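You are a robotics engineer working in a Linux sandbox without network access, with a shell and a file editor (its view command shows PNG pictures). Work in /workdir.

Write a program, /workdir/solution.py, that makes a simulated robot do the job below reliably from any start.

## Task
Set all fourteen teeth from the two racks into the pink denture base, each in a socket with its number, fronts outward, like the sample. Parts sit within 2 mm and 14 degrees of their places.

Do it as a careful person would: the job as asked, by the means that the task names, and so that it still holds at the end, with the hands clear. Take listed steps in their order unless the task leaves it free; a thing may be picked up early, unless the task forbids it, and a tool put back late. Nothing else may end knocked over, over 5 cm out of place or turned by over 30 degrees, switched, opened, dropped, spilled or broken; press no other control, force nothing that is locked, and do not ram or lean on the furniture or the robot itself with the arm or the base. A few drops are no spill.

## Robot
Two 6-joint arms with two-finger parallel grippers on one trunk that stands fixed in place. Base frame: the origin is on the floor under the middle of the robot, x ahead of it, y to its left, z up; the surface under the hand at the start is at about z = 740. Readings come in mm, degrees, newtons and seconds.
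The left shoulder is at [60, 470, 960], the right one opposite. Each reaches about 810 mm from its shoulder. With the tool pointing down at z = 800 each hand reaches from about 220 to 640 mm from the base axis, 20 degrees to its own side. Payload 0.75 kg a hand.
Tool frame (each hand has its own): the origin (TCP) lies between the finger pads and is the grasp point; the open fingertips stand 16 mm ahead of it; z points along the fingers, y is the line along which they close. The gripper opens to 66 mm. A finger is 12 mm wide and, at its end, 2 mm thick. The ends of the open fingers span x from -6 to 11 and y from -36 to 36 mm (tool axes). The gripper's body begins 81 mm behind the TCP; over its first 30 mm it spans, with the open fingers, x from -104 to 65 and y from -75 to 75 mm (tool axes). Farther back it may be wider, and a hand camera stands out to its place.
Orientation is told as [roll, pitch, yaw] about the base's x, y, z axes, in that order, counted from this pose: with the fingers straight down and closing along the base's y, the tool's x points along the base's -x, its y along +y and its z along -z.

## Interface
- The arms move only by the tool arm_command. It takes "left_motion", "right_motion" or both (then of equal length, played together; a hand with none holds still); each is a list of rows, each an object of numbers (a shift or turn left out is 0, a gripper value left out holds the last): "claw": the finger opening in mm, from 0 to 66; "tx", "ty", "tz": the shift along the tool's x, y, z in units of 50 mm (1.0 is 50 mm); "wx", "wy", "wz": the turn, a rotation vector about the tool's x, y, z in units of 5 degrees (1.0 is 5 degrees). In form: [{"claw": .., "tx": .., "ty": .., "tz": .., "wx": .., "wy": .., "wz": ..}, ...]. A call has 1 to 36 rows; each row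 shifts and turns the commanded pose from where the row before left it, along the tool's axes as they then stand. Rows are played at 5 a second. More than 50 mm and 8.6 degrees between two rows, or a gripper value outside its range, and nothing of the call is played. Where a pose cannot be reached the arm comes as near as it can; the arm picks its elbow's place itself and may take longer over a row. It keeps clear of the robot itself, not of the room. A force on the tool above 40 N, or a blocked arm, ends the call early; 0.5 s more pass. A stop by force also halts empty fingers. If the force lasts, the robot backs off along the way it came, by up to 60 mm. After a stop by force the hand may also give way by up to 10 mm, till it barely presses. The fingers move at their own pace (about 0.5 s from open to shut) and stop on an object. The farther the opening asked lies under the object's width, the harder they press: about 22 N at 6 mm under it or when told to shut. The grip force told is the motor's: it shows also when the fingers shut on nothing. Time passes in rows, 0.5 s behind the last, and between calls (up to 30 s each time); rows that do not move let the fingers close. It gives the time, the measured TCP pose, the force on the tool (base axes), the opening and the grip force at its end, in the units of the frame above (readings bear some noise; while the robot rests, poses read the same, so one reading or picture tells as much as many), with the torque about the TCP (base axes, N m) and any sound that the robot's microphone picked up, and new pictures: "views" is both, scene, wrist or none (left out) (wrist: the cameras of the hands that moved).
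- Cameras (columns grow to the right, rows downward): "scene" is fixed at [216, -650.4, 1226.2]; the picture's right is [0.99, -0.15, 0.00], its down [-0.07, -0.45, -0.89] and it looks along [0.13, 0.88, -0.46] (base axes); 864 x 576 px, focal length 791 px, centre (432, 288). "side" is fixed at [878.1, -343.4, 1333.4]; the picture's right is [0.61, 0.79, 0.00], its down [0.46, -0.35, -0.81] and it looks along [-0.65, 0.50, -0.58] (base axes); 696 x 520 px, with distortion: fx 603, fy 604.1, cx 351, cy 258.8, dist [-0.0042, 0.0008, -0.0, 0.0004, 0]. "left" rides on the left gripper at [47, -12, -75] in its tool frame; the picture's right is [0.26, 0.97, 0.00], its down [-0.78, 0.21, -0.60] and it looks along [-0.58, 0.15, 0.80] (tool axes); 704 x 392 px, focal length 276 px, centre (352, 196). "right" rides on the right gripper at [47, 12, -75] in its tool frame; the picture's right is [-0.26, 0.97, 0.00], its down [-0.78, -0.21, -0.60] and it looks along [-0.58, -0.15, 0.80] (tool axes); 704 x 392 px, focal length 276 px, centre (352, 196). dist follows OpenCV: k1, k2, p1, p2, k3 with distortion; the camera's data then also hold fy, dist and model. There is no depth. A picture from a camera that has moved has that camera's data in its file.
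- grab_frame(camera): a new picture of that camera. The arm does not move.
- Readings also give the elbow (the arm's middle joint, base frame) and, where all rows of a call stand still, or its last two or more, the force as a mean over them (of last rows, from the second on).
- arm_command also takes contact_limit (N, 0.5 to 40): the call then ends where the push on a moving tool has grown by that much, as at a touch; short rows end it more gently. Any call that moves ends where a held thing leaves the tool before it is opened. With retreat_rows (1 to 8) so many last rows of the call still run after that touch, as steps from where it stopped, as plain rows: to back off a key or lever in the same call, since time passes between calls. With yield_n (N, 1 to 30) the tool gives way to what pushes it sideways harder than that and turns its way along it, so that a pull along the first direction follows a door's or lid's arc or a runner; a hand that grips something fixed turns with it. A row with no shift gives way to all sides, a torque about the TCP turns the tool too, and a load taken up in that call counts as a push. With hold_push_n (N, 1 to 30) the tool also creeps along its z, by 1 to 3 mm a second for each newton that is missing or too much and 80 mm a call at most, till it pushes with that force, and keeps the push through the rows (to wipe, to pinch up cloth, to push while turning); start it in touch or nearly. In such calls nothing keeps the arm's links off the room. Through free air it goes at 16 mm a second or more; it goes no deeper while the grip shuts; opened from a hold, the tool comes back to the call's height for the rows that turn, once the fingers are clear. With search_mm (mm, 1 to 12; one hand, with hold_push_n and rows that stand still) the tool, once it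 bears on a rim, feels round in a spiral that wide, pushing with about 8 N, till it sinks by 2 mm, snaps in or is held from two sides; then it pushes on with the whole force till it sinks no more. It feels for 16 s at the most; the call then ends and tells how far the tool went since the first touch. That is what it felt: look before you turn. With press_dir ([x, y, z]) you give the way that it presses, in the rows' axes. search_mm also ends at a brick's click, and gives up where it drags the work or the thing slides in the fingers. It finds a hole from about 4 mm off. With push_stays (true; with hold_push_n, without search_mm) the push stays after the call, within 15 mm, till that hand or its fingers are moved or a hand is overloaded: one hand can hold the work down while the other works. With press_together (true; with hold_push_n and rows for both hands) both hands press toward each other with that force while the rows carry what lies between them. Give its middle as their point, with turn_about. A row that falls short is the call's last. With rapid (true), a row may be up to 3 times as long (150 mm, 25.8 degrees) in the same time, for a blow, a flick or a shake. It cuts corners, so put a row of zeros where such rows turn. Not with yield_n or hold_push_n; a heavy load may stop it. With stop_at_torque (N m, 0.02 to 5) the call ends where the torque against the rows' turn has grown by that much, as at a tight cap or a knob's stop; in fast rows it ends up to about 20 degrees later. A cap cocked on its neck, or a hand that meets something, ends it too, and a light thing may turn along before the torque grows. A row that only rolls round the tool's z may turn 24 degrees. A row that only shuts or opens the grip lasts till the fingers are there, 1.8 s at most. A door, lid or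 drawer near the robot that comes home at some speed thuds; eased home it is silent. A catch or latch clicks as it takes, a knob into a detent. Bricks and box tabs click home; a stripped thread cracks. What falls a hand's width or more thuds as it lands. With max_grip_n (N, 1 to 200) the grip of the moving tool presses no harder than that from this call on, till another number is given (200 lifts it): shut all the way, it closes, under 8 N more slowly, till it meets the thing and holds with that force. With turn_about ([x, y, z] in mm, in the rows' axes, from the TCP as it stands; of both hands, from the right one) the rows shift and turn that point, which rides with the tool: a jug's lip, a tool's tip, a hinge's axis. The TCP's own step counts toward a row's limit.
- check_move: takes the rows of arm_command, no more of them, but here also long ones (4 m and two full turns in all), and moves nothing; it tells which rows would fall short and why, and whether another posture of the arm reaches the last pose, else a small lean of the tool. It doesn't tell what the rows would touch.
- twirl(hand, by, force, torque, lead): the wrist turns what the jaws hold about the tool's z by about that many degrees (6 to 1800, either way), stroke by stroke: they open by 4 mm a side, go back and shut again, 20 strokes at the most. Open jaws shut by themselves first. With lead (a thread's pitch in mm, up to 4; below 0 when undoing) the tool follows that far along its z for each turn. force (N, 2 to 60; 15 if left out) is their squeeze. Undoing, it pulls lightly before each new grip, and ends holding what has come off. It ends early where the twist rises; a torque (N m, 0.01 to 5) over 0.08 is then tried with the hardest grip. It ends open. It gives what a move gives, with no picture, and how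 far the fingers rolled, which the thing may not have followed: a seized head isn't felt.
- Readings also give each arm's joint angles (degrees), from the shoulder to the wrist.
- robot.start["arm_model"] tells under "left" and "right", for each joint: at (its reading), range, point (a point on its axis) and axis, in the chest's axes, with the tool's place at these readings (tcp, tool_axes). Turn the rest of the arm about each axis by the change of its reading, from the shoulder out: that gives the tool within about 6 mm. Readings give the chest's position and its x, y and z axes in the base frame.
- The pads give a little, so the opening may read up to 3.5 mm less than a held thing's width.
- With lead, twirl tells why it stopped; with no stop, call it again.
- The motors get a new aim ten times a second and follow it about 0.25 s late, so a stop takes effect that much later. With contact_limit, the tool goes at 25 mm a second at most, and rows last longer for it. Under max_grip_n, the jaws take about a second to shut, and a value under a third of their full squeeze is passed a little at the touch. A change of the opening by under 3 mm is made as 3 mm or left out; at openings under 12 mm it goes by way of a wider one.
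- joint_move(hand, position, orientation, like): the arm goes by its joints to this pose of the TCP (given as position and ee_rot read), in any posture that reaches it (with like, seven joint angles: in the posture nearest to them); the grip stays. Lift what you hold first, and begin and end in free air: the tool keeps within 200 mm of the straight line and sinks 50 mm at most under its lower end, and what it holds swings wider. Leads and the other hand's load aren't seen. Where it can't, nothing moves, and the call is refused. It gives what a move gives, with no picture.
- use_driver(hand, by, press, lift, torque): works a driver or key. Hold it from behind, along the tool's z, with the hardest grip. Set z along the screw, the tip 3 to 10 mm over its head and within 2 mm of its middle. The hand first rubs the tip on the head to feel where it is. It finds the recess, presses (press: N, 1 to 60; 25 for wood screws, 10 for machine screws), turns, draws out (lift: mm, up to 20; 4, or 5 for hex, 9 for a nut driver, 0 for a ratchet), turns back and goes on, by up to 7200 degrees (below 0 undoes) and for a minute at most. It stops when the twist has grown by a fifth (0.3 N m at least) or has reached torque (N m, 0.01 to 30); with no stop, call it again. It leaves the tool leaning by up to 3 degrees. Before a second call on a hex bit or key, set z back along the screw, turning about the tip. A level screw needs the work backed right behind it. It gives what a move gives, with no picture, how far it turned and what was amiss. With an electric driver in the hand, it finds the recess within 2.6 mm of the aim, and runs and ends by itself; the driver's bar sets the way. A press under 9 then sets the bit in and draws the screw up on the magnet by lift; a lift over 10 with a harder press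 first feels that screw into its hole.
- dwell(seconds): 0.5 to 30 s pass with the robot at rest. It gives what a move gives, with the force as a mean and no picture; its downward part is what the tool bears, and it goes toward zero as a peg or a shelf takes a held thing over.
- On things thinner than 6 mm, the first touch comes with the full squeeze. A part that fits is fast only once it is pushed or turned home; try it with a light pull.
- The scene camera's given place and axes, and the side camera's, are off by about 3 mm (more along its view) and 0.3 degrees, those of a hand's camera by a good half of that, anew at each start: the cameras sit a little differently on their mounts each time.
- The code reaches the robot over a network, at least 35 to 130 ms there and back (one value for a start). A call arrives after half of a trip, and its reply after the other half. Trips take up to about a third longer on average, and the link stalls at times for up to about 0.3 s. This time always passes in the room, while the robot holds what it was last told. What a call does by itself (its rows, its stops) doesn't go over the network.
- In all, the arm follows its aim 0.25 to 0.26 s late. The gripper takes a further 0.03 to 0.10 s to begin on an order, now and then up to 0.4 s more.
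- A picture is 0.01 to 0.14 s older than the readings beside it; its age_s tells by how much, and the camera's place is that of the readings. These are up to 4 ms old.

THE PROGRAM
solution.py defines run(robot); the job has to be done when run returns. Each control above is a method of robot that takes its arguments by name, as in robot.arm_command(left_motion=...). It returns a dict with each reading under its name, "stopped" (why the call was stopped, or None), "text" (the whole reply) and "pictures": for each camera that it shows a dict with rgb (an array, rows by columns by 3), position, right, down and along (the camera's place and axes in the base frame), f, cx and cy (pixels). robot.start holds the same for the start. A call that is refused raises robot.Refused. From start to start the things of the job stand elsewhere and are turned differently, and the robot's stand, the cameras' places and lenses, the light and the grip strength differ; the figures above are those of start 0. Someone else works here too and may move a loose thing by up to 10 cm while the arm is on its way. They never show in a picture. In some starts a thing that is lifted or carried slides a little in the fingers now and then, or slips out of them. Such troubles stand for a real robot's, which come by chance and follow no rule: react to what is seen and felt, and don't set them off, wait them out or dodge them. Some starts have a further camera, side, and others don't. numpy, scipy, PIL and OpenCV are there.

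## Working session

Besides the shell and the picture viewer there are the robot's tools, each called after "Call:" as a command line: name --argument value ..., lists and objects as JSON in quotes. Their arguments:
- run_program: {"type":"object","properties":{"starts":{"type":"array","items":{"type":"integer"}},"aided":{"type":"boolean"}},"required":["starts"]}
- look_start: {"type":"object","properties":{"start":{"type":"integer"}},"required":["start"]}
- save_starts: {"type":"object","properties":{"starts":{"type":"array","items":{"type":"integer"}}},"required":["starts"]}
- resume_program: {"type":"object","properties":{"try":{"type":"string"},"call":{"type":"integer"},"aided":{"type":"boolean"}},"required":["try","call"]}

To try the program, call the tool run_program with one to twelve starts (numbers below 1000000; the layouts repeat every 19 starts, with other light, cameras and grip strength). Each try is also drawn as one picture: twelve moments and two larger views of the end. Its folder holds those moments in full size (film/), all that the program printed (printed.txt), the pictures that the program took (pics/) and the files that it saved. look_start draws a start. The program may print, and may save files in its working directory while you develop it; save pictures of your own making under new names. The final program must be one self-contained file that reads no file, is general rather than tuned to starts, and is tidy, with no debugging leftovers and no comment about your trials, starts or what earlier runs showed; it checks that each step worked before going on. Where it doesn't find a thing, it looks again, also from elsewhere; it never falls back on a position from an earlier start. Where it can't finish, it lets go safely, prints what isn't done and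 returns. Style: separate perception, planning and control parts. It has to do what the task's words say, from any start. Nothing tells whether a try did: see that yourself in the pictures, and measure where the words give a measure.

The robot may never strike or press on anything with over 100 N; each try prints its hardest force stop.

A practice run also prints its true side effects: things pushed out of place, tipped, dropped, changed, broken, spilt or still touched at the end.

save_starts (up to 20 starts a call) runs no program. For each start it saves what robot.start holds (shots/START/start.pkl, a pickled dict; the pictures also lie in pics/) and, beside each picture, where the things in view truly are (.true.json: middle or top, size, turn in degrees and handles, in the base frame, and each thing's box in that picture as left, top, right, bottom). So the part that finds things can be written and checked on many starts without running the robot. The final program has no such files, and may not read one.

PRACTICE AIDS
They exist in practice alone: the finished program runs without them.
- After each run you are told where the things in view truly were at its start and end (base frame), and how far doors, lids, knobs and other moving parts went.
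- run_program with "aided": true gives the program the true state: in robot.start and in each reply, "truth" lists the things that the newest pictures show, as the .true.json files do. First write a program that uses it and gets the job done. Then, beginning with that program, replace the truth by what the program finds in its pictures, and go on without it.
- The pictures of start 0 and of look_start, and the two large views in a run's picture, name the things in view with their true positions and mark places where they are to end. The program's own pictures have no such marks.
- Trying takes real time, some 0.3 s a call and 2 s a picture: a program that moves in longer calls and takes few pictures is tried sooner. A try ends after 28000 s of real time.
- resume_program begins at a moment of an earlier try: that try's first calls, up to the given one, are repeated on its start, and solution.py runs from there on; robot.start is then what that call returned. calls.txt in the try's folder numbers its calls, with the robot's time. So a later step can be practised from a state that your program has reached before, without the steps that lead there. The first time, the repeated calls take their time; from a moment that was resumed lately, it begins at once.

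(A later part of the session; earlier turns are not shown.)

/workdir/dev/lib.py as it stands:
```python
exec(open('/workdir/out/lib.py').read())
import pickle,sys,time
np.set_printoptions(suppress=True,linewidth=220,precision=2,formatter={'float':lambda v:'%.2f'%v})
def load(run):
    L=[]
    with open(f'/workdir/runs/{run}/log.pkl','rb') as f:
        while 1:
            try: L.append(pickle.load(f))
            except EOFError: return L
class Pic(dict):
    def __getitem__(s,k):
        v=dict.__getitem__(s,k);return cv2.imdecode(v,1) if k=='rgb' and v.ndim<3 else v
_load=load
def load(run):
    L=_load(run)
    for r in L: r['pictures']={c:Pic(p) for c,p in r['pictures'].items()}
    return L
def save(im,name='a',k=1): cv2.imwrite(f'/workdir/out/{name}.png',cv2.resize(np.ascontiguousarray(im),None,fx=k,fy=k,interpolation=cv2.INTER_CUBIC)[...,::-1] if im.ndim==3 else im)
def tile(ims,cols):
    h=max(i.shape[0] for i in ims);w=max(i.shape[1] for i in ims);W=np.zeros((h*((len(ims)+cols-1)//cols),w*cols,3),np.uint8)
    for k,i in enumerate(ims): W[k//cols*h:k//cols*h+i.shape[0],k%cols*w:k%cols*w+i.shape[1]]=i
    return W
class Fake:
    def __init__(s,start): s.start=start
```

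```bash
cd /workdir; ls; wc -l src/*.py; cat dev/build.sh; cat dev/wrap.py
```

```text
__pycache__
dev
old
out
pics
runs
shots
solution.py
src
start0
   159 src/a_head.py
    89 src/b_parts.py
   117 src/bb_teeth.py
   232 src/c_view.py
   143 src/d_base.py
    63 src/e_spot.py
   307 src/f_fit.py
    54 src/f_seat.py
    38 src/g_table.py
   426 src/k_plan.py
   189 src/m_arm.py
    94 src/n_survey.py
   409 src/p_job.py
  2320 total
#!/bin/bash
# build.sh [dev test file ...]  -> solution.py with logging wrapper;  build.sh final -> clean
cd /workdir
if [ "$1" == final ]; then cat src/*.py | grep -v '#DEV$' > solution.py; else cat src/*.py $(for f in "$@"; do echo dev/$f.py; done) dev/wrap.py > solution.py; fi
cat src/*.py | grep -v '#DEV$' > out/lib.py; python3 -m py_compile solution.py


# ---- development wrapper
import pickle as _pk, sys as _sys, time as _time, traceback as _tb, resource as _rs
np.set_printoptions(suppress=True,linewidth=220,precision=2,formatter={'float':lambda v:'%.1f'%v})
CAP=1400
class _Log:
    def __init__(s,r):
        s.r=r;s.start=r.start;s.Refused=r.Refused;s.f=open('log.pkl','wb');s.k=open('keep.pkl','wb');s.n=0;s.t=0;s.truth=[];s.put('start',{},r.start)
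    def put(s,name,kw,rep):
        d={k:v for k,v in rep.items()};d['pictures']={c:dict(p,rgb=cv2.imencode('.png',np.asarray(p['rgb']))[1]) for c,p in (rep.get('pictures') or {}).items()};d['call']=name;d['kw']=kw
        for p in (rep.get('pictures') or {}).values(): p['n']=s.n
        s.t=rep.get('time',s.t)
        if rep.get('truth'): s.truth=rep['truth']
        _pk.dump(d,s.f);s.f.flush()
        if rep.get('stopped') or 'reach' in rep.get('text','') or 'sound' in rep.get('text',''): print('#%d'%s.n,'STOP',rep.get('stopped'),[l for l in rep['text'].split('\n') if 'reach' in l or 'sound' in l],flush=True)
    def __getattr__(s,name):
        def call(**kw):
            if s.t>CAP: raise RuntimeError('time cap')
            rep=getattr(s.r,name)(**kw);s.n+=1;s.put(name,kw,rep);return rep
        return call
_run=run;_vi=View.__init__
def _init(s,p,*a): _vi(s,p,*a);s.n=p.get('n')
View.__init__=_init
_TR=[]
def note(*a):
    if a[0]=='TROUBLE':
        _TR.append(1)
        if len(_TR)>7: print(*a);raise RuntimeError('too many troubles')
    print('#%d t%.0f'%(_R.n,_R.t),*a,flush=True)
def true_of(p,rel=False):
    T=[t for t in _R.truth if t['name'] in SHAPES]
    if not T: return ''
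    t=min(T,key=lambda t:length(t['centre']-p));return '| TRUE %s d%s yaw %.0f tilt %.0f'%(t['name'][:7],np.array(t['centre'])-p,t['yaw'],t['tilt'])
def keep(tag,**kw):
    if 'views' in kw: kw['views']=[dict(n=v.n,hand='left' if v.calibration.chain.shoulder[1]>0 else 'right',joints=v.joints,opening=v.opening,cal=(v.calibration.values,v.calibration.nominal_mount)) for v in kw['views']]
    if kw.get('tooth') is not None: m=kw['tooth'];kw['tooth']=dict(vars(m),shape=m.shape.kind)
    _pk.dump(dict(tag=tag,n=_R.n,truth=_R.truth,**kw),_R.k);_R.k.flush()
def run(robot):
    global _R
    old=_sys.stdout;_sys.stdout=open('out.txt','w');t0=_time.time();c0=_time.process_time();_R=_Log(robot)
    try: _run(_R)
    except Exception: print(_tb.format_exc())
    finally:
        print('wall %.0f cpu %.0f mem %.0f'%(_time.time()-t0,_time.process_time()-c0,_rs.getrusage(0).ru_maxrss/1000));_sys.stdout.close();_sys.stdout=old;print(''.join(open('out.txt').readlines()[-3:])[-300:])
```

```bash
cd /workdir; cat src/p_job.py
```

```text
# ======================================================================================
# Control: the job
# ======================================================================================

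class Job:
    """Finds the teeth and sets them one by one, checking each step and recovering from what goes wrong."""

    MOST_STEPS = 120
    MOST_SEARCHES = 3       # in a row, without finding a tooth

    def __init__(self, robot):
        self.arms = [Arm(robot, hand) for hand in ('left', 'right')]
        self.bench = self.planner = None
        self.arm = self.arms[0]     # the arm at work; the other is parked
        self.carrying = None        # the move of the tooth in the hand, with its hold as measured
        self.decoys = []            # ivory spots that proved not to be teeth
        self.clue = None            # the place where a tooth has just gone missing
        self.base_lost = False
        self.searches = 0

    def use(self, arm):
        if arm is not self.arm:
            self.arm.park()
        self.arm = arm

    def use_nearest(self, place):
        """Take the arm nearest to a place, unless the one at work is nearly as near."""
        self.use(min(self.arms, key=lambda arm: gap(arm.chain.shoulder, place) - 25 * (arm is self.arm)))

    # ---- Finding the teeth

    def examine(self, place, kinds=tuple(SHAPES), least=3):
        """Look closely at a place; a tooth recognised there joins the loose ones and is returned with its views."""
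        bench, sightings, views, tooth = self.bench, [], [], None
        self.use_nearest(place)
        self.decoys.append(place)
        for joints in islice(viewpoints(self.arm, place, Ground(bench), 40), 6):
            views.append(self.arm.look_from(joints, 40))
            sightings.append((views[-1], ivory_spots(views[-1])))
            if len(views) >= least:
                spot = locate_spot(sightings, place, 14)
                if spot is None:
                    break
                matches, unexplained = recognise(views, spot, kinds, bench.teeth_round(spot))
                lead = lead_of(matches)
                tooth = replace(matches[0], lead=lead) if unexplained < (0.3 if lead > 1.15 else 0.22) else None
                note('examined', matches[0].shape.kind, matches[0].middle, 'yaw %.0f tilt %.0f' % (yaw_of(matches[0].frame), tilt_of(matches[0].frame)), len(views), 'u %.2f lead %.2f' % (unexplained, lead), 'dz %.1f' % (spot[2] - SPOT_Z), true_of(matches[0].middle))  #DEV
                if unexplained > 0.45 or (tooth and lead > 1.25):
                    break
        keep('examine', views=views, place=place, tooth=tooth)  #DEV
        for view in views:
            view.forget()
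        if tooth:
            self.decoys.pop()
            self.searches = 0
            bench.loose = [other for other in bench.loose if length(other.middle - tooth.middle) > 4] + [tooth]
            if tilt_of(tooth.frame) < 10:
                bench.places.append(tooth.frame[:3, 3])
        return tooth, views

    def examine_spots(self, sightings, least):
        """Examine the promising ivory spots of some views till no tooth is missing; the teeth found, with their views."""
        bench, found = self.bench, []
        places = bench.promising_spots(sightings, least)
        while places := [place for place in places if bench.missing_kinds() and all(
                gap(place, other) > 11 for other in self.decoys + [tooth.middle for tooth in bench.loose])]:
            distances = [gap(place, self.arm.tool[:3, 3]) for place in places[:len(bench.missing_kinds())]]
            found.append(self.examine(places.pop(int(np.argmin(distances)))))
        return [(tooth, views) for tooth, views in found if tooth]

    def review(self):
        """Where more teeth of a kind are known than there can be, look at them all again."""
        bench = self.bench
        for kind in bench.surplus_kinds():
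            for tooth in [tooth for tooth in bench.loose if tooth.shape.kind == kind]:
                bench.loose.remove(tooth)
                self.examine(tooth.middle, least=5)
        for kind in bench.surplus_kinds():
            weakest = min((tooth for tooth in bench.loose if tooth.shape.kind == kind), key=lambda tooth: tooth.lead)
            bench.loose.remove(weakest)
            if bench.missing_kinds():
                self.examine(weakest.middle, set(bench.missing_kinds()), 5)

    def prepare(self):
        """Calibrate, map the table and recognise the teeth, which then serve to calibrate more finely."""
        for arm in self.arms:
            arm.jump(arm.parked)
        evidence, sightings = look_round(self.arms)
        bench = self.bench = Bench(evidence.base, *map_table([view for view, _ in sightings]))
        bench.places = [bench.base[:3, 3], *evidence.marks[bench.bareness()[map_cells(evidence.marks)] > 8]]
        note('base', evidence.base[:3, 3], yaw_of(evidence.base), len(bench.places))  #DEV
        found = [(tooth, views) for tooth, views in self.examine_spots(sightings, 0.1) if tilt_of(tooth.frame) < 10]
        for tooth, views in found:
            evidence.add_mark(tooth.middle, (TABLE_Z + tooth.shape.height / 2, 0.1), views,
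                              [view.project(tooth.middle) + offset for view, offset in zip(views, tooth.offsets)])
        evidence.calibrate()
        bench.base = evidence.base
        for (tooth, _), mark in zip(found[::-1], evidence.marks[::-1]):
            tooth.expected = shift(*mark - tooth.middle) @ tooth.expected
        self.planner = Planner(self.arms, bench)
        self.review()
        self.clue = bench.base[:3, 3]
        note('base', evidence.base[:3, 3], yaw_of(evidence.base), 'missing', bench.missing_kinds())  #DEV
        keep('bench', racks=bench.racks, things=bench.things, base=evidence.base)  #DEV

    def search(self):
        """Look for the teeth that are not accounted for: near the last clue, on the base, and all over the table."""
        bench, clue, self.clue = self.bench, self.clue, None
        note('search', clue, bench.missing_kinds())  #DEV
        self.decoys = self.decoys * (self.searches == 0)
        self.searches += 1
        twist, least = (0, 100, -100)[self.searches % 3], 0.5 - 0.4 * self.searches
        if clue is not None:
            self.use_nearest(clue)
            self.examine_spots([(view, ivory_spots(view)) for view in look_over(self.arm, clue)], least)
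        if bench.missing_kinds():
            self.inspect([], 3)
        for arm in sorted(self.arms, key=lambda arm: arm is not self.arm):
            if bench.missing_kinds():
                self.use(arm)
                self.examine_spots([(view, ivory_spots(view)) for view in survey(arm, twist)], least)
        self.review()

    # ---- The base

    def sight(self, view):
        """The base's pose in a view that should show it."""
        bench = self.bench
        base, agreement = fit_base(view, bench.base, (1.5, 1.5, 0.7, 0.1, 0.1, 0.5), filled=bench.filled)
        note('sight', '%.2f' % agreement, step_of(inverse(bench.base) @ base))  #DEV
        if agreement < 0.3:
            other, better = sight_base(view, base[:3, 3], 130, bench.filled)
            note('resight', '%.2f' % agreement, '%.2f' % better, None if other is None else step_of(inverse(bench.base) @ other))  #DEV
            moved = better > agreement + 0.08 and length(step_of(inverse(base) @ levelled(other))[[0, 1, 5]]) > 2
            if moved or agreement < 0.08:
                self.base_lost = True
                raise Trouble('the base is no longer where it was')
        return base

    def refind_base(self):
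        """Look for the base round its last place, then measure its pose closely."""
        bench = self.bench
        if not self.carrying:
            self.use_nearest(bench.base[:3, 3])
        views = look_over(self.arm, bench.base[:3, 3])
        for within in (170, 30):
            base, agreement = max((sight_base(view, bench.base[:3, 3], within, bench.filled) for view in views),
                                  key=lambda fit: fit[1], default=(None, 0))
            if agreement < 0.12:
                raise Trouble('the base was not found again')
            bench.base = levelled(base)
            stations = islice(viewpoints(self.arm, bench.base[:3, 3], Ground(bench), WIDE_OPEN, 135, 0.36), 2)
            views = map(self.arm.look_from, stations)
        note('base again', bench.base[:3, 3], yaw_of(bench.base), agreement)  #DEV
        self.base_lost = False

    def inspect(self, sockets, least):
        """Look at the base from several sides, most closely at some sockets; whether all on it is in order.

        Sockets whose teeth do not sit right count as empty again, and a tooth astray as loose.
        """
        bench, views, wrong, stray = self.bench, [], [], None
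        self.use_nearest(bench.base[:3, 3])
        bases = []  #DEV
        for joints in islice(viewpoints(self.arm, bench.base[:3, 3], Ground(bench), WIDE_OPEN, 125, 0.36), 5):
            view = self.arm.look_from(joints)
            views.append(view.from_frame(self.sight(view)))
            bases.append(view.camera @ inverse(views[-1].camera))  #DEV
            if len(views) >= least:
                wrong = [socket for socket in bench.filled if crown_share(views, socket, bench.filled) < 0.62
                         or (socket in sockets and seat_height(views, socket, bench.filled) > 1.8)]
                stray = find_stray(views, bench.filled)
                note('seats', [(s.name, '%.2f %.1f' % (crown_share(views, s, bench.filled), seat_height(views, s, bench.filled))) for s in bench.filled if s in sockets or s in wrong], 'stray', stray, true_of(carry(bench.base @ sockets[0].seat, (0, 0, 8))) if sockets else '')  #DEV
                if not wrong and stray is None:
                    break
        keep('inspect', views=views, bases=bases, filled=[socket.name for socket in bench.filled])  #DEV
        bench.filled = [socket for socket in bench.filled if socket not in wrong]
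        bench.loose = [tooth for tooth in bench.loose if not bench.on_base(tooth.middle)]
        if wrong or stray is not None:
            self.recognise_stray(views)
            self.clue = bench.base[:3, 3]
        return len(views) >= least and not wrong

    def recognise_stray(self, views):
        """Add a tooth that some views, in the base's frame, show astray on it to the loose ones."""
        bench = self.bench
        place, kinds = find_stray(views, bench.filled), set(bench.missing_kinds())
        if place is not None and kinds:
            views = [view.from_frame(inverse(bench.base)) for view in views]
            matches, unexplained = recognise(views, carry(bench.base, place), kinds, crowns_in(bench.filled, bench.base))
            note('stray', matches[0].shape.kind, matches[0].middle, 'yaw %.0f tilt %.0f' % (yaw_of(matches[0].frame), tilt_of(matches[0].frame)), 'u %.2f lead %.2f' % (unexplained, lead_of(matches)), true_of(matches[0].middle))  #DEV
            socket = bench.socket_under(matches[0])
            if socket is not None:
                bench.filled.append(socket)
            elif unexplained < 0.5:
                bench.loose.append(matches[0])

    # ---- Handling a tooth

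    def confirm(self, tooth):
        """Correct a loose tooth's pose by how the hand now sees it."""
        view, bench = self.arm.view(), self.bench
        match, unexplained = look_again(view, tooth, bench.teeth_round(tooth.middle))
        note('confirm', 'u %.2f' % unexplained, match.change)  #DEV
        keep('confirm', views=[view], tooth=match)  #DEV
        if unexplained > (0.6 if bench.on_base(tooth.middle) else 0.38):
            bench.loose.remove(tooth)
            raise Trouble(f'the {tooth.shape.kind} is no longer where it was')
        tooth.expected, tooth.change = match.frame, np.zeros(6)

    def measure(self, view):
        """Update the hold of the tooth in the hand."""
        hold = self.carrying.hold
        if view.opening < 1.5:
            raise Trouble(f'the {hold.shape.kind} has left the fingers')
        spread = (0.7, 0.3, 0.25, 2, 2, 4) if hold.blind else (0.8, 0.35, 0.25, 8, 10, 6)
        match, unexplained = fit_in_hand(view, hold.shape, inverse(hold.tool), spread)
        note('in hand', 'u %.2f' % unexplained, match.change, 'tip', match.frame[:3, 3] - match.expected[:3, 3], 'w', view.opening, 'tilt %.0f' % tilt_of(view.tool @ match.frame), true_of(carry(view.tool @ match.frame, (0, 0, hold.shape.height / 2)), True))  #DEV
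        keep('hand', views=[view], tooth=match)  #DEV
        if unexplained < 0.4:
            self.carrying.hold = Hold(hold.shape, inverse(match.frame), view.opening + PAD_GIVE)

    def surround(self, tooth, hold):
        """Bring the open fingers down round a tooth: beside a lying one, till they touch what it lies on."""
        arm, goal, lies = self.arm, tooth.frame @ hold.tool, tilt_of(tooth.frame) >= 45
        above = 5 * lies * arm.slope(GRIP_POINT)
        arm.glide(shift(*above) @ goal, 5)
        beside, _ = arm.settle(GRIP_POINT, carry(goal, GRIP_POINT) + above, 0.6, 1.5 if lies else 0.7, arm.slope(GRIP_POINT) if lies else UP)
        if lies:
            arm.sink(GRIP_POINT, carry(goal, GRIP_POINT)[2] - 0.5, 3)
        note('settled', carry(arm.tool, GRIP_POINT) - carry(goal, GRIP_POINT))  #DEV
        if beside > 1.6 or abs(carry(arm.tool, GRIP_POINT) - carry(goal, GRIP_POINT))[2] > (2.8 if lies else 1.6):
            raise Trouble(f'the fingers could not be brought round the {tooth.shape.kind}')

    def take(self, move):
        """Pick a loose tooth up."""
        arm, tooth, hold = move.arm, move.tooth, move.hold
        note('-----', tooth.shape.kind, tooth.middle, 'for', move.socket.name, arm.hand, 'lean %.0f skew %.0f' % (hold.lean, hold.skew), 'rolling' * bool(hold.rolling), 'w %.1f' % hold.width)  #DEV
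        self.use(arm)
        self.bench.failures.append(tooth.frame @ hold.tool)
        arm.travel(arm.calibration.solve(shift(0, 0, 45) @ tooth.frame @ hold.tool), opening=hold.approach)
        arm.glide(shift(0, 0, 16) @ tooth.frame @ hold.tool, 12, look=True)
        self.confirm(tooth)
        self.surround(tooth, hold)
        self.confirm(tooth)
        hold = centred(tooth.shape, (inverse(tooth.frame) @ arm.tool)[None])[0]
        self.bench.loose.remove(tooth)
        arm.grip(0)
        if abs(arm.opening + PAD_GIVE - hold.width) > 2.2:
            note('widths', arm.opening, hold.width)  #DEV
            arm.grip(move.hold.approach)
            raise Trouble(f'the fingers did not close properly on the {tooth.shape.kind}')
        self.carrying = replace(move, hold=hold)
        self.bench.failures.pop()
        arm.rise(30, look=True)
        self.measure(arm.view())

    def lay_down(self, frame):
        """Lower the tooth in the hand till it touches the table, and let go; where it then is."""
        arm, hold = self.arm, self.carrying.hold
        note('put down', frame[:3, 3], 'yaw %.0f tilt %.0f' % (yaw_of(frame), tilt_of(frame)))  #DEV
        surface = carry(frame, hold.shape.surface)
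        foot = carry(inverse(frame @ hold.tool), surface[surface[:, 2].argmin()])
        arm.travel(arm.calibration.solve(shift(0, 0, 45) @ frame @ hold.tool))
        arm.glide(shift(0, 0, 5) @ frame @ hold.tool, 12)
        arm.sink(foot, surface[:, 2].min() - 3, 4)
        place = carry(arm.tool @ inverse(hold.tool), (0, 0, 10))
        note('down', carry(arm.tool, foot), 'tilt %.1f' % tilt_of(arm.tool @ inverse(hold.tool)))  #DEV
        arm.grip(arm.opening + 10)
        self.carrying = None
        arm.rise(40)
        return place

    def put_down(self, frame):
        """Put the tooth in the hand on the table, and see how it has come to rest."""
        kind = self.carrying.hold.shape.kind
        self.clue = self.lay_down(frame)
        self.examine(self.clue, [kind])

    def line_up(self, mouth):
        """Measure tooth and base, and bring the one over a mouth of the other; the base's pose, or None."""
        arm, bench, socket = self.arm, self.bench, self.carrying.socket
        joints = base_lookout(arm, arm.calibration.solve(bench.base @ mouth @ self.carrying.hold.tool)[5], bench)
        if joints is None:
            return None
        view = arm.look_from(joints)
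        self.measure(view)
        base, hold = self.sight(view), self.carrying.hold
        note('free', '%.2f' % crown_share([view.from_frame(base)], socket, bench.filled))  #DEV
        if (crown_share([view.from_frame(base)], socket, bench.filled) > 0.6
                or strain([arm], shift(0, 0, 15) @ base @ mouth @ hold.tool)[0] == np.inf):
            return None
        arm.travel(arm.calibration.solve(shift(0, 0, 24) @ base @ mouth @ hold.tool))
        arm.glide(shift(0, 0, 14) @ base @ mouth @ hold.tool, look=True)
        view = arm.view()
        nearer, agreement = fit_base(view, base, (0.6, 0.6, 0.3, 0.05, 0.05, 0.1), (2, 1.5), bench.filled,
                                     [(hold.shape, inverse(base) @ arm.tool @ inverse(hold.tool))])
        note('hover', '%.2f' % agreement, step_of(inverse(base) @ nearer))  #DEV
        keep('hover', views=[view], base=nearer, held=inverse(hold.tool), socket=socket.name)  #DEV
        return nearer if agreement > 0.2 else base

    def enter(self, base, mouth):
        """Lower the tooth in the hand into a mouth, feeling round if it lands on the rim; whether it is in."""
        arm, hold, misses = self.arm, self.carrying.hold, []
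        tip, centre = inverse(hold.tool)[:3, 3], (base @ mouth)[:3, 3]
        shut, parted = room_to_sink(hold, mouth, self.bench.filled)
        arm.settle(tip, centre + 14 * UP, 0.9, 3)
        while len(misses) < 4:
            above = next_aim(misses) + 3.2 * arm.slope(tip) - 0.4 * (arm.slope(tip) - UP)
            arm.glide(shift(*above) @ base @ mouth @ hold.tool, 4)
            arm.settle(tip, centre + above, 0.35, 1.3, arm.slope(tip))
            start = carry(arm.tool, tip) - centre  #DEV
            arm.sink(tip, centre[2] - np.clip(shut + 0.5, 3, 6))
            offset = carry(arm.tool, tip) - centre
            note('sunk', start, '->', offset, 'room %.1f %.1f' % (shut, parted), arm.opening)  #DEV
            if -offset[2] > np.clip(shut - 0.8, 2.2, 3.2):
                arm.settle(tip, centre - min(-offset[2], max(parted, 2.5)) * UP, 1.3, 1.0, tries=3)
                note('letting go', carry(arm.tool, tip) - centre)  #DEV
                keep('deep', views=[arm.view()], base=base, held=inverse(hold.tool), socket=self.carrying.socket.name)  #DEV
                return True
            misses.append(offset)
        arm.rise(25)
        return False

    def set_in(self, mouth):
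        """Set the tooth in the hand into a mouth of its socket and check it; False if it is still in the hand."""
        arm, socket = self.arm, self.carrying.socket
        base = self.line_up(mouth)
        if base is None or not self.enter(base, mouth):
            return False
        arm.grip(arm.opening + RELEASE)
        self.carrying = None
        self.bench.filled.append(socket)
        arm.rise(26, 7)
        self.inspect([socket], 2)
        return True

    def deliver(self):
        """Bring the tooth in the hand to its socket, or else to a place where it can be taken better."""
        for straight_on in (True, True, True, False):
            mouth, rest = self.planner.destination(self.carrying, straight_on)
            if rest is not None:
                self.put_down(rest)
                return None if straight_on else self.inspect([], 3)
            if mouth is not None and self.set_in(mouth):
                return None
        return self.put_down(self.carrying.tooth.frame)

    def withdraw(self):
        """Bring the arms back into free air, and note a tooth that has left the fingers."""
        self.clue = carry(self.arm.tool, FINGERTIP)
        for arm in self.arms:
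            with suppress(Trouble, arm.robot.Refused):
                if carry(arm.tool, FINGERTIP)[2] < TRAVEL_Z + 20:
                    arm.rise(40)
            with suppress(Trouble, arm.robot.Refused):
                arm.park()
        if self.arm.opening < 1.5:
            self.carrying = None
        self.arm.holding = self.carrying is not None

    # ---- The whole

    def step(self):
        """Do the next thing; False when there is nothing more to do."""
        if self.planner is None:
            self.prepare()
        elif self.base_lost:
            self.refind_base()
        elif self.carrying:
            self.deliver()
        elif len(self.bench.filled) == len(SOCKETS):
            return not self.inspect(SOCKETS, 4)
        elif self.clue is not None and self.bench.missing_kinds():
            self.search()
        elif self.bench.loose and (move := self.planner.next_move()):
            self.clue = None
            self.take(move)
        elif self.searches < self.MOST_SEARCHES:
            self.bench.loose = []
            self.search()
        else:
            return False
        return True

    def work(self):
        for _ in range(self.MOST_STEPS):
            try:
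                if not self.step():
                    break
            except (Trouble, self.arm.robot.Refused) as trouble:
                note('TROUBLE', trouble)  #DEV
                print(f'Recovering: {trouble}.')
                self.withdraw()

    def finish(self):
        """Leave the hands empty and clear, and tell what is not done."""
        if self.carrying:
            with suppress(Trouble, self.arm.robot.Refused):
                self.lay_down(self.carrying.tooth.frame)
        self.withdraw()
        empty = [socket.name for socket in SOCKETS if self.bench is None or socket not in self.bench.filled]
        print(f'Not done: no tooth is set in socket {", ".join(empty)}.' if empty else 'All fourteen teeth are set.')


def run(robot):
    job = Job(robot)
    job.work()
    job.finish()
```

```bash
cd /workdir; cat src/k_plan.py
```

```text
# ======================================================================================
# Planning: where the gripper has room
# ======================================================================================

CLUTTER_HEIGHT = 85.0       # other things near the work are no higher than this
LOOKING_Z = TABLE_Z + 65    # the gripper looks at things from no lower than this
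DECK = (195.0, 845.0)       # the robot's own deck: how far it reaches in x, and its height
RELEASE = 5.0               # by how much the fingers open to let go of a tooth in a socket


class Arch:
    """The heights of the base and of its teeth, in its own frame."""

    CELL, HALF = 0.5, 110

    def __init__(self):
        points = (np.indices((2 * self.HALF + 1, 2 * self.HALF + 1)).transpose(1, 2, 0) - self.HALF) * self.CELL
        gum = np.zeros(points.shape[:2], np.uint8)
        cv2.polylines(gum, [np.transpose(self.cells(GUM_LINE)[::-1]).astype(np.int32)], False, 1, round(GUM_WIDTH / self.CELL))
        self.bare = np.where(gum, 0, np.where(length(points) < BASE_RADIUS + 2, -PALATE_DEPTH, -np.inf))
        crowns = np.full((len(SOCKETS), *gum.shape), -99, np.float32)
        for crown, (shape, seat) in zip(crowns, seated_teeth(SOCKETS)):
            surface = carry(seat, shape.surface)
            np.maximum.at(crown, self.cells(surface), surface[:, 2])
            crown[:] = grown(crown, 1)
        self.crowns, self.owners = np.maximum(crowns.max(0), self.bare), crowns.argmax(0)

    def cells(self, points):
        cells = np.clip(points[..., :2] / self.CELL + self.HALF + 0.5, 0, 2 * self.HALF)
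        return tuple(np.moveaxis(cells.astype(int), -1, 0))

    def heights(self, points, filled):
        cells, there = self.cells(points), np.array([socket in filled for socket in SOCKETS])
        return np.where(there[self.owners[cells]], self.crowns[cells], self.bare[cells])


ARCH = Arch()


class Bench:
    """What is known about the table and the work on it."""

    def __init__(self, base, racks, things):
        self.base = base
        self.filled = []        # the sockets that hold their teeth
        self.loose = []         # matches of the teeth that stand or lie about
        self.places = []        # where teeth have stood, so that the table is level there
        self.failures = []      # tool poses in which a tooth could not be taken
        self.racks, self.things = racks, things

    def on_base(self, place):
        return gap(place, self.base[:3, 3]) < BASE_RADIUS + 5 and place[2] > RIM_Z - 25

    def missing_kinds(self):
        """One entry for each empty socket that no loose tooth is known for."""
        return list((self.wanted() - Counter(tooth.shape.kind for tooth in self.loose)).elements())

    def surplus_kinds(self):
        return list(Counter(tooth.shape.kind for tooth in self.loose) - self.wanted())

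    def wanted(self):
        return Counter(socket.kind for socket in SOCKETS if socket not in self.filled)

    def socket_under(self, tooth):
        """The socket, so far thought empty, in which a tooth sits right; or None."""
        for socket in SOCKETS:
            seated = replace(tooth, expected=self.base @ socket.seat, change=np.zeros(6))
            if (socket not in self.filled and socket.kind == tooth.shape.kind and tooth.resembles(seated, 14)
                    and length(tooth.middle - seated.middle) < 1.5):
                return socket
        return None

    def teeth_round(self, place):
        """The shapes and poses of the known teeth near a place, but for one right there."""
        return (crowns_in(self.filled, self.base) * int(gap(place, self.base[:3, 3]) < 2 * BASE_RADIUS)
                + [(tooth.shape, tooth.frame) for tooth in self.loose if 5 < length(tooth.middle - place) < 40])

    def promising_spots(self, sightings, least):
        """The places of the ivory spots in some views that may be teeth, the likeliest first."""
        marks, votes, chances, _ = gather_spots(sightings, 8)
        merits = (votes / (chances + 1.5) - 0.6 * (grown(self.racks, 2) > 0)[map_cells(marks)] - 0.3 * self.things[map_cells(marks)]
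                  - np.maximum(gap(marks, self.base[:3, 3]) - 300, 0) / 400)
        return [marks[index] for index in np.argsort(-merits) if merits[index] > least and votes[index] > 0.2 * chances[index]]

    def bareness(self):
        """For each of MAP_POINTS, how far the table is bare round it."""
        taken = self.racks | (opened(self.things, 5) > 0) | (gap(MAP_POINTS, self.base[:3, 3]) < BASE_RADIUS + 10)
        for other in self.loose:
            taken[map_cells(other.middle)] = True
        return ndimage.distance_transform_edt(~taken) * MAP_CELL

    def free_places(self):
        """Places among the teeth where one can be put down, and what speaks against each."""
        among = np.zeros(self.racks.shape, np.uint8)
        cv2.fillConvexPoly(among, cv2.convexHull(np.transpose(map_cells(np.array(self.places))[::-1]).astype(np.int32)), 1)
        room, places = self.bareness() * among, []
        while len(places) < 14 and room.max() > 18:
            places.append((MAP_POINTS[np.unravel_index(room.argmax(), room.shape)], room.max()))
            room[gap(MAP_POINTS, places[-1][0]) < 50] = 0
        return np.reshape([place for place, _ in places], (-1, 3)), np.array([max(40 - free, 0) / 8 for _, free in places])


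class Ground:
    """Maps of how high things stand round a tooth: as far as is known, and as is to be feared.

    Each map has a second, widened form for the sparse points of the gripper's body.
    """

    def __init__(self, bench, tooth=None):
        self.bench = bench
        known = np.where(MAP_POINTS[..., 0] < DECK[0], DECK[1], np.where(bench.racks, RACK_Z, TABLE_Z)).astype(np.float32)
        for other in bench.loose:
            if other is not tooth:
                surface = carry(other.frame, other.shape.surface)
                np.maximum.at(known, map_cells(surface), surface[:, 2])
        away = np.ones(known.shape, np.uint8)
        away[map_cells(np.array(bench.places + [other.middle for other in bench.loose] + [MAP_CORNER]))] = 0
        away = cv2.distanceTransform(away, cv2.DIST_L2, 3) * MAP_CELL
        feared = TABLE_Z + bench.things * (np.clip(1.5 * (away - 18), 0, CLUTTER_HEIGHT) + 1.5 * np.maximum(away - 125, 0))
        base = RIM_Z + ARCH.heights(carry(inverse(bench.base), MAP_POINTS), bench.filled)
        self.known = grown(known, 1), grown(np.maximum(known, base).astype(np.float32), 6) + 4
        self.feared = feared, grown(np.maximum(feared, TABLE_Z + 15).astype(np.float32), 6) + 4

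    def clearances(self, tools, openings):
        """How far the gripper stays above what is known, and above what is feared."""
        fingers, body = carry(tools, finger_points(openings)), carry(tools, BODY_POINTS)
        cells = map_cells(fingers), map_cells(body)
        known, feared = ([heights[own] for heights, own in zip(maps, cells)] for maps in (self.known, self.feared))
        near = gap(fingers, self.bench.base[:3, 3]) < BASE_RADIUS + 3
        arch = RIM_Z + ARCH.heights(carry(inverse(self.bench.base), fingers[near]), self.bench.filled)
        known[0][near] = np.maximum(known[0][near], arch)
        return [np.minimum((fingers[..., 2] - low).min(-1), (body[..., 2] - high).min(-1)) for low, high in (known, feared)]


def strain(arms, tools):
    """For each arm, how awkward some tool poses are; infinite where they cannot be taken up."""
    costs = []
    for arm in arms:
        joints = arm.calibration.solve(tools, rough=True)
        cost = (np.maximum(42 - joints[..., 2], 0) ** 2 + np.maximum(30 - joints[..., 4], 0) ** 2) / 100
        costs.append(np.where(arm.chain.allows(joints), cost, np.inf))
    return np.array(costs)


def viewpoints(arm, target, ground, opening, nearest=110, above=0.5):
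    """Joint angles for close looks at a place, each from as new a side as possible.

    above is how far, in focal lengths, the place is to appear above the picture's middle.
    """
    mount, distances = arm.calibration.mount, np.arange(nearest, 230.0, 6)
    leans, yaws = (grid.ravel() for grid in np.meshgrid((8, 30, 42), np.arange(0, 360, 20)))
    turns = (turn('z', yaws + heading(target - arm.chain.shoulder)) @ turn('y', 180 - leans))[:, :3, :3]
    rays = turns @ mount[:3, :3] @ unit(np.array([0, -above, 1]))
    tools = pose(turns[:, None], (target - turns @ mount[:3, 3])[:, None] - distances[:, None] * rays[:, None])
    known, feared = ground.clearances(tools, opening)
    fits = (known > 8) & (feared > 0) & (carry(tools, np.vstack([BODY_POINTS, FINGERTIP]))[..., 2].min(-1) > LOOKING_Z)
    tools = tools[np.arange(len(tools)), fits.argmax(1)]
    usable = fits.any(1) & (strain([arm], tools)[0] < np.inf)
    merits = np.where(usable, -distances[fits.argmax(1)] - 2 * np.abs(leans - 30) / 3, -np.inf)
    joints, novelty = arm.calibration.solve(tools), np.full(len(rays), 0.8)
    for _ in range(usable.sum()):
        best = np.argmax(merits + 200 * novelty - 0.15 * np.abs(joints - arm.joints).max(1))
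        merits[best], novelty = -np.inf, np.minimum(novelty, length(rays - rays[best]))
        yield joints[best]


def face(arm, target, distance, lean, side_lean, spin, beside=0):
    """Joint angles that put a target into the finger-free half of the hand's view; or None.

    The hand leans further outward than asked where it could not reach otherwise.
    """
    azimuth = heading(target - arm.chain.shoulder)
    for lean in range(lean, 41, 3):
        tool = (shift(*target) @ turn('z', azimuth) @ turn('x', side_lean) @ turn('y', 180 - lean)
                @ turn('z', spin) @ shift(-8, beside, -distance - FINGERTIP[2]))
        joints = arm.calibration.solve(tool)
        if arm.chain.allows(joints):
            return joints
    return None


def base_lookout(arm, spin, bench):
    """Joint angles that show the base, and a held tooth against bare table beside it."""
    bareness, options = bench.bareness(), []
    for extra in (0, -40, 40, -80, 80):
        for beside in (-60, 60):
            joints = face(arm, bench.base[:3, 3], 42, 0, 0, wrap(spin + extra), beside)
            if joints is not None:
                tool = arm.calibration.tool(joints)
                eye = (tool @ arm.calibration.mount)[:3, 3]
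                ray = carry(tool, FINGERTIP) - eye
                backdrop = bareness[map_cells(eye + ray * (TABLE_Z - eye[2]) / ray[2])]
                options.append((min(backdrop, 30) - abs(extra) / 8 - tilt_of(tool @ FINGERS_DOWN) / 3, joints))
    return max(options, key=lambda option: option[0], default=(0, None))[1]


# ======================================================================================
# Planning: how to hold a tooth and where to take it
# ======================================================================================

# How far up a standing tooth the fingers take it: on its front and back, and on its sides.
GRIP_HEIGHTS = {'central incisor': (10.2, 13.6), 'lateral incisor': (10.2, 13.4), 'canine': (10.5, 12.5),
                'premolar': (11.9, 12.3), 'molar': (11.9, 12.3)}
LEANS = (-42, -34, -26, -18, -9, 0, 8, 15, 22, 28, 34, 39, 44)


@dataclass(eq=False)
class Hold:
    """A way to hold a tooth, or a stack of such ways."""
    shape: Shape
    tool: np.ndarray        # the tool's pose in the tooth's frame
    width: np.ndarray

    def __getitem__(self, index):
        return Hold(self.shape, self.tool[index], np.asarray(self.width)[index])

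    def __add__(self, other):
        return Hold(self.shape, np.concatenate([self.tool, other.tool]), np.r_[self.width, other.width])

    @property
    def approach(self):
        """The opening with which the fingers come down round the tooth."""
        return np.maximum(self.width + 8, 13.0)

    @property
    def lean(self):
        """Of the tool from the tooth's axis; positive where the camera looks at the tooth's side."""
        return np.degrees(np.arctan2(-self.tool[..., 2, 0], -self.tool[..., 2, 2]))

    @property
    def skew(self):
        """By how much the fingers close aslant of the tooth's faces."""
        return np.abs((heading(self.tool[..., :2, 1]) + 45) % 90 - 45)

    @property
    def blind(self):
        """Whether the camera looks along the tooth, so that the crown hides the root."""
        return np.abs(self.lean + 25) < 21

    @property
    def rolling(self):
        """Whether the fingers are on the slopes of a front tooth."""
        return (self.shape.period == 360) & (np.abs(self.tool[..., 1, 1]) > 0.5)

    @property
    def cost(self):
        return (np.abs(self.lean - 8) / 12 + self.skew / 5 + 3.0 * self.blind + 2.0 * self.rolling
                + 4.0 * (self.blind & self.rolling))


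def centred(shape, tools):
    """Holds with some tool poses shifted so that the tooth is midway between the fingers."""
    points = carry(inverse(tools), shape.surface[::3])
    across = np.where(points[..., 2] < FINGERTIP[2], points[..., 1], np.nan)
    low, high = np.nanmin(across, -1), np.nanmax(across, -1)
    return Hold(shape, tools @ pose(position=np.outer(low + high, (0, 0.5, 0))), high - low)


def standing_holds(shape):
    return centred(shape, np.array([
        standing(0, 0, GRIP_HEIGHTS[shape.kind][60 < yaw % 180 < 120], yaw) @ turn('y', 180 - lean) @ shift(*-GRIP_POINT)
        for yaw in range(0, 360, 15) for lean in LEANS]))


STANDING_HOLDS = {kind: standing_holds(shape) for kind, shape in SHAPES.items()}


def holds_of(tooth):
    """The ways to take a tooth.  A lying one is pinched level, right down at what it lies on."""
    if tilt_of(tooth.frame) < 45:
        return STANDING_HOLDS[tooth.shape.kind]
    crown, floor = carry(tooth.frame, (0, 0, 13)), carry(tooth.frame, tooth.shape.surface)[:, 2].min()
    corner = standing(*crown[:2], max(floor, TABLE_Z) + 0.3, heading(-tooth.frame[:3, 2]))
    tools = [corner @ turn('y', 180 - slope) @ shift(np.clip(-slope / 4, -4.9, 4.9), 0, 0) @ turn('z', spin) @ shift(*-FINGERTIP)
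             for slope in (-35, -25, -12, 0, 12, 22, 30, 36, 42) for spin in (0, 180)]
    return centred(tooth.shape, inverse(tooth.frame) @ np.array(tools))


def room_to_sink(hold, mouth, filled):
    """How deep a root can enter a socket's mouth before the fingers touch: while they hold it, and as they let go."""
    outlines = (carry(mouth @ hold.tool, finger_points(hold.width - PAD_GIVE + play)) for play in (0, RELEASE))
    return np.minimum.accumulate([(points[..., 2] - ARCH.heights(points, filled)).min(-1) for points in outlines])


def mouths_of(socket):
    """The poses of a tooth about to enter a socket: two where it looks the same both ways round."""
    return socket.frame @ turn('z', np.arange(0, 360, SHAPES[socket.kind].period))


def next_aim(misses):
    """Where to try a socket's mouth next, from where the root has landed on its rim so far."""
    grid = np.mgrid[-3:3.1:0.25, -3:3.1:0.25].reshape(2, -1).T
    belief = np.exp(-(length(grid) / 1.3) ** 2)
    for miss in misses:
        belief *= 1 - 0.9 * np.exp(-(length(grid - miss[:2]) / 0.9) ** 4)
    return np.r_[grid[(np.exp(-(length(grid[:, None] - grid) / 0.8) ** 2) @ belief).argmax()], 0]


@dataclass(eq=False)
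class Move:
    """An arm takes a tooth with a hold, to bring it to a socket in the end."""
    tooth: Match
    socket: Socket
    arm: object
    hold: Hold


class Planner:
    """Chooses the cheapest ways for the teeth.  Costs are arrays over the arms, the holds and the poses."""

    DETOUR = 9.0        # the cost of putting a tooth down to take it anew

    def __init__(self, arms, bench):
        self.arms, self.bench = arms, bench

    def table_costs(self, holds, frames, ground):
        """Of taking a tooth, or of putting it down, in some poses."""
        tools = frames @ holds.tool[:, None]
        costs = strain(self.arms, tools) + strain(self.arms, shift(0, 0, 45) @ tools) / 2
        crowding, possible = np.zeros(costs.shape[1:]), np.argwhere(costs.min(0) < np.inf)
        for part in np.array_split(possible, len(possible) // 1000 + 1):
            known, feared = ground.clearances(tools[tuple(part.T)], holds.approach[part[:, 0]])
            crowding[tuple(part.T)] = np.where(known < -4, np.inf, 5 * np.maximum(-known, 0) + np.maximum(-feared, 0) / 4)
        for failure in self.bench.failures:
            crowding += 6 * ((length(tools[..., :3, 3] - failure[:3, 3]) < 10)
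                             & ((tools[..., :3, :3] * failure[:3, :3]).sum((-1, -2)) > 2.9))
        return costs + crowding

    def reach_costs(self, holds, socket, ground):
        """Of bringing a tooth to each of a socket's mouths."""
        tools = self.bench.base @ mouths_of(socket) @ holds.tool[:, None]
        body = carry(tools, BODY_POINTS)
        known, feared = ((body[..., 2] - 6 - maps[1][map_cells(body)]).min(-1) for maps in (ground.known, ground.feared))
        return (2 * strain(self.arms, tools) + strain(self.arms, shift(0, 0, 20) @ tools) / 2 + holds.cost[:, None]
                + np.where(known < -6, np.inf, np.maximum(-feared, 0) / 4))

    @staticmethod
    def sinking_costs(holds, socket, filled):
        """Of the want of room at each of a socket's mouths."""
        shut, parted = np.stack([room_to_sink(holds, mouth, filled) for mouth in mouths_of(socket)], -1)
        return np.where((shut < 2.5) | (parted < 1.5), np.inf, 2 * np.maximum(5 - shut, 0) ** 2 + 2 * np.maximum(3.5 - parted, 0) ** 2)

    def socket_costs(self, holds, socket, ground):
        return self.reach_costs(holds, socket, ground) + self.sinking_costs(holds, socket, self.bench.filled)

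    def rests(self, tooth, first, socket, ground):
        """Poses to put a tooth down in, and the cost of all the way through each for some first holds."""
        places, doubts = self.bench.free_places()
        later, attitudes = STANDING_HOLDS[tooth.shape.kind], [np.eye(4)]
        later = later[later.skew < 1]
        if tilt_of(tooth.frame) >= 45:
            floor = carry(tooth.frame, tooth.shape.surface)[:, 2].min()
            attitudes.append(shift(*-tooth.middle[:2], -floor) @ tooth.frame)
            later = later + holds_of(tooth)
        turns = turn('z', np.arange(0, 360, 15))[:, None] @ np.array(attitudes)
        frames = pose(position=places)[:, None, None] @ turns
        holds = first + later
        table = self.table_costs(holds, frames.reshape(-1, 4, 4), ground)
        onward = direct = self.socket_costs(holds, socket, ground).min(-1)
        for _ in range(3):
            after = (table + onward[..., None])[:, len(first.width):].min((0, 1)).reshape(frames.shape[:3])
            beside = np.minimum(np.maximum(np.roll(after, 1, 1), np.roll(after, -1, 1)), after + 10)
            costs = table + self.DETOUR + (0.7 * after + 0.3 * beside + doubts[:, None, None]).ravel()
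            costs += holds.cost[:, None] / 2
            onward = np.minimum(direct, costs.min(-1, initial=np.inf))
        return frames.reshape(-1, 4, 4), costs[:, :len(first.width)]

    def share_out(self):
        """Give each loose tooth a socket: for each socket its tooth, the holds and their costs."""
        bench, options = self.bench, {}
        empty = [socket for socket in SOCKETS if socket not in bench.filled]
        table = np.full((len(bench.loose), len(empty)), 1e6)
        for row, tooth in enumerate(bench.loose):
            ground, holds = Ground(bench, tooth), holds_of(tooth)
            taking = self.table_costs(holds, tooth.frame[None], ground)
            anew = STANDING_HOLDS[tooth.shape.kind]
            anew = anew[anew.skew < 1]
            taking = np.concatenate([taking, np.full((len(self.arms), len(anew.width), 1), min(taking.min(), 50) + self.DETOUR)], 1)
            holds, taking = (holds + anew)[taking.min((0, 2)) < np.inf], taking[:, taking.min((0, 2)) < np.inf]
            for column, socket in enumerate(empty):
                if socket.kind == tooth.shape.kind:
                    options[row, column] = tooth, holds, (taking + self.reach_costs(holds, socket, ground)).min(0)
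                    table[row, column] = min((options[row, column][2] + self.sinking_costs(holds, socket, bench.filled)).min(), 100)
        return {empty[pair[1]]: options[pair] for pair in zip(*linear_sum_assignment(table)) if pair in options}

    def agenda(self):
        """Teeth and their sockets: first those that had better precede their neighbours, then the hard ones."""
        shares = self.share_out()
        costs = np.zeros((len(SOCKETS), 2, 2))      # by whether the neighbours before and after are set earlier
        for socket, (_, holds, reaching) in shares.items():
            index = SOCKETS.index(socket)
            for before, after in np.ndindex(2, 2):
                filled = self.bench.filled + SOCKETS[max(index - before, 0):index] + SOCKETS[index + 1:index + 1 + after]
                costs[index, before, after] = min((reaching + self.sinking_costs(holds, socket, filled)).min(), 100)
        orders = np.indices([2] * (len(SOCKETS) + 1)).reshape(len(SOCKETS) + 1, -1).T
        before, after = orders[:, :-1], 1 - orders[:, 1:]
        totals = costs[np.arange(len(SOCKETS)), before, after].sum(1)
        regrets = np.where(before + after == 0, totals[:, None], np.inf).min(0) - costs[:, 0, 0] / 30
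        return [(shares[socket][0], socket) for socket in sorted(shares, key=lambda socket: regrets[SOCKETS.index(socket)])]

    def next_move(self):
        """How to take the next tooth; None if no loose tooth can be brought to a socket."""
        for tooth, socket in sorted(self.agenda(), key=lambda pair: not self.bench.on_base(pair[0].middle)):
            holds, ground = holds_of(tooth), Ground(self.bench, tooth)
            taking = self.table_costs(holds, tooth.frame[None], ground)[..., 0]
            costs = taking + self.socket_costs(holds, socket, ground).min(-1)
            if costs.min() > (taking + holds.cost / 2).min() + self.DETOUR:
                easy = np.unique(np.argsort(taking + holds.cost / 2)[:, :20])
                detours = self.rests(tooth, holds[easy], socket, ground)[1].min(-1, initial=np.inf)
                costs[:, easy] = np.minimum(costs[:, easy], taking[:, easy] + detours)
            if costs.min() < np.inf:
                arm, hold = np.unravel_index(costs.argmin(), costs.shape)
                return Move(tooth, socket, self.arms[arm], holds[hold])
        return None

    def destination(self, move, straight_on=True):
        """For a tooth in the hand: a mouth of its socket and None, or None and a pose on the table."""
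        arm, ground = self.arms.index(move.arm), Ground(self.bench, move.tooth)
        direct = self.socket_costs(move.hold[None], move.socket, ground)[arm, 0] + (0 if straight_on else np.inf)
        if direct.min() > self.DETOUR:
            frames, costs = self.rests(move.tooth, move.hold[None], move.socket, ground)
            if costs[arm, 0].min(initial=np.inf) + 2 < direct.min():
                return None, frames[costs[arm, 0].argmin()]
        return mouths_of(move.socket)[direct.argmin()] if direct.min() < np.inf else None, None
```

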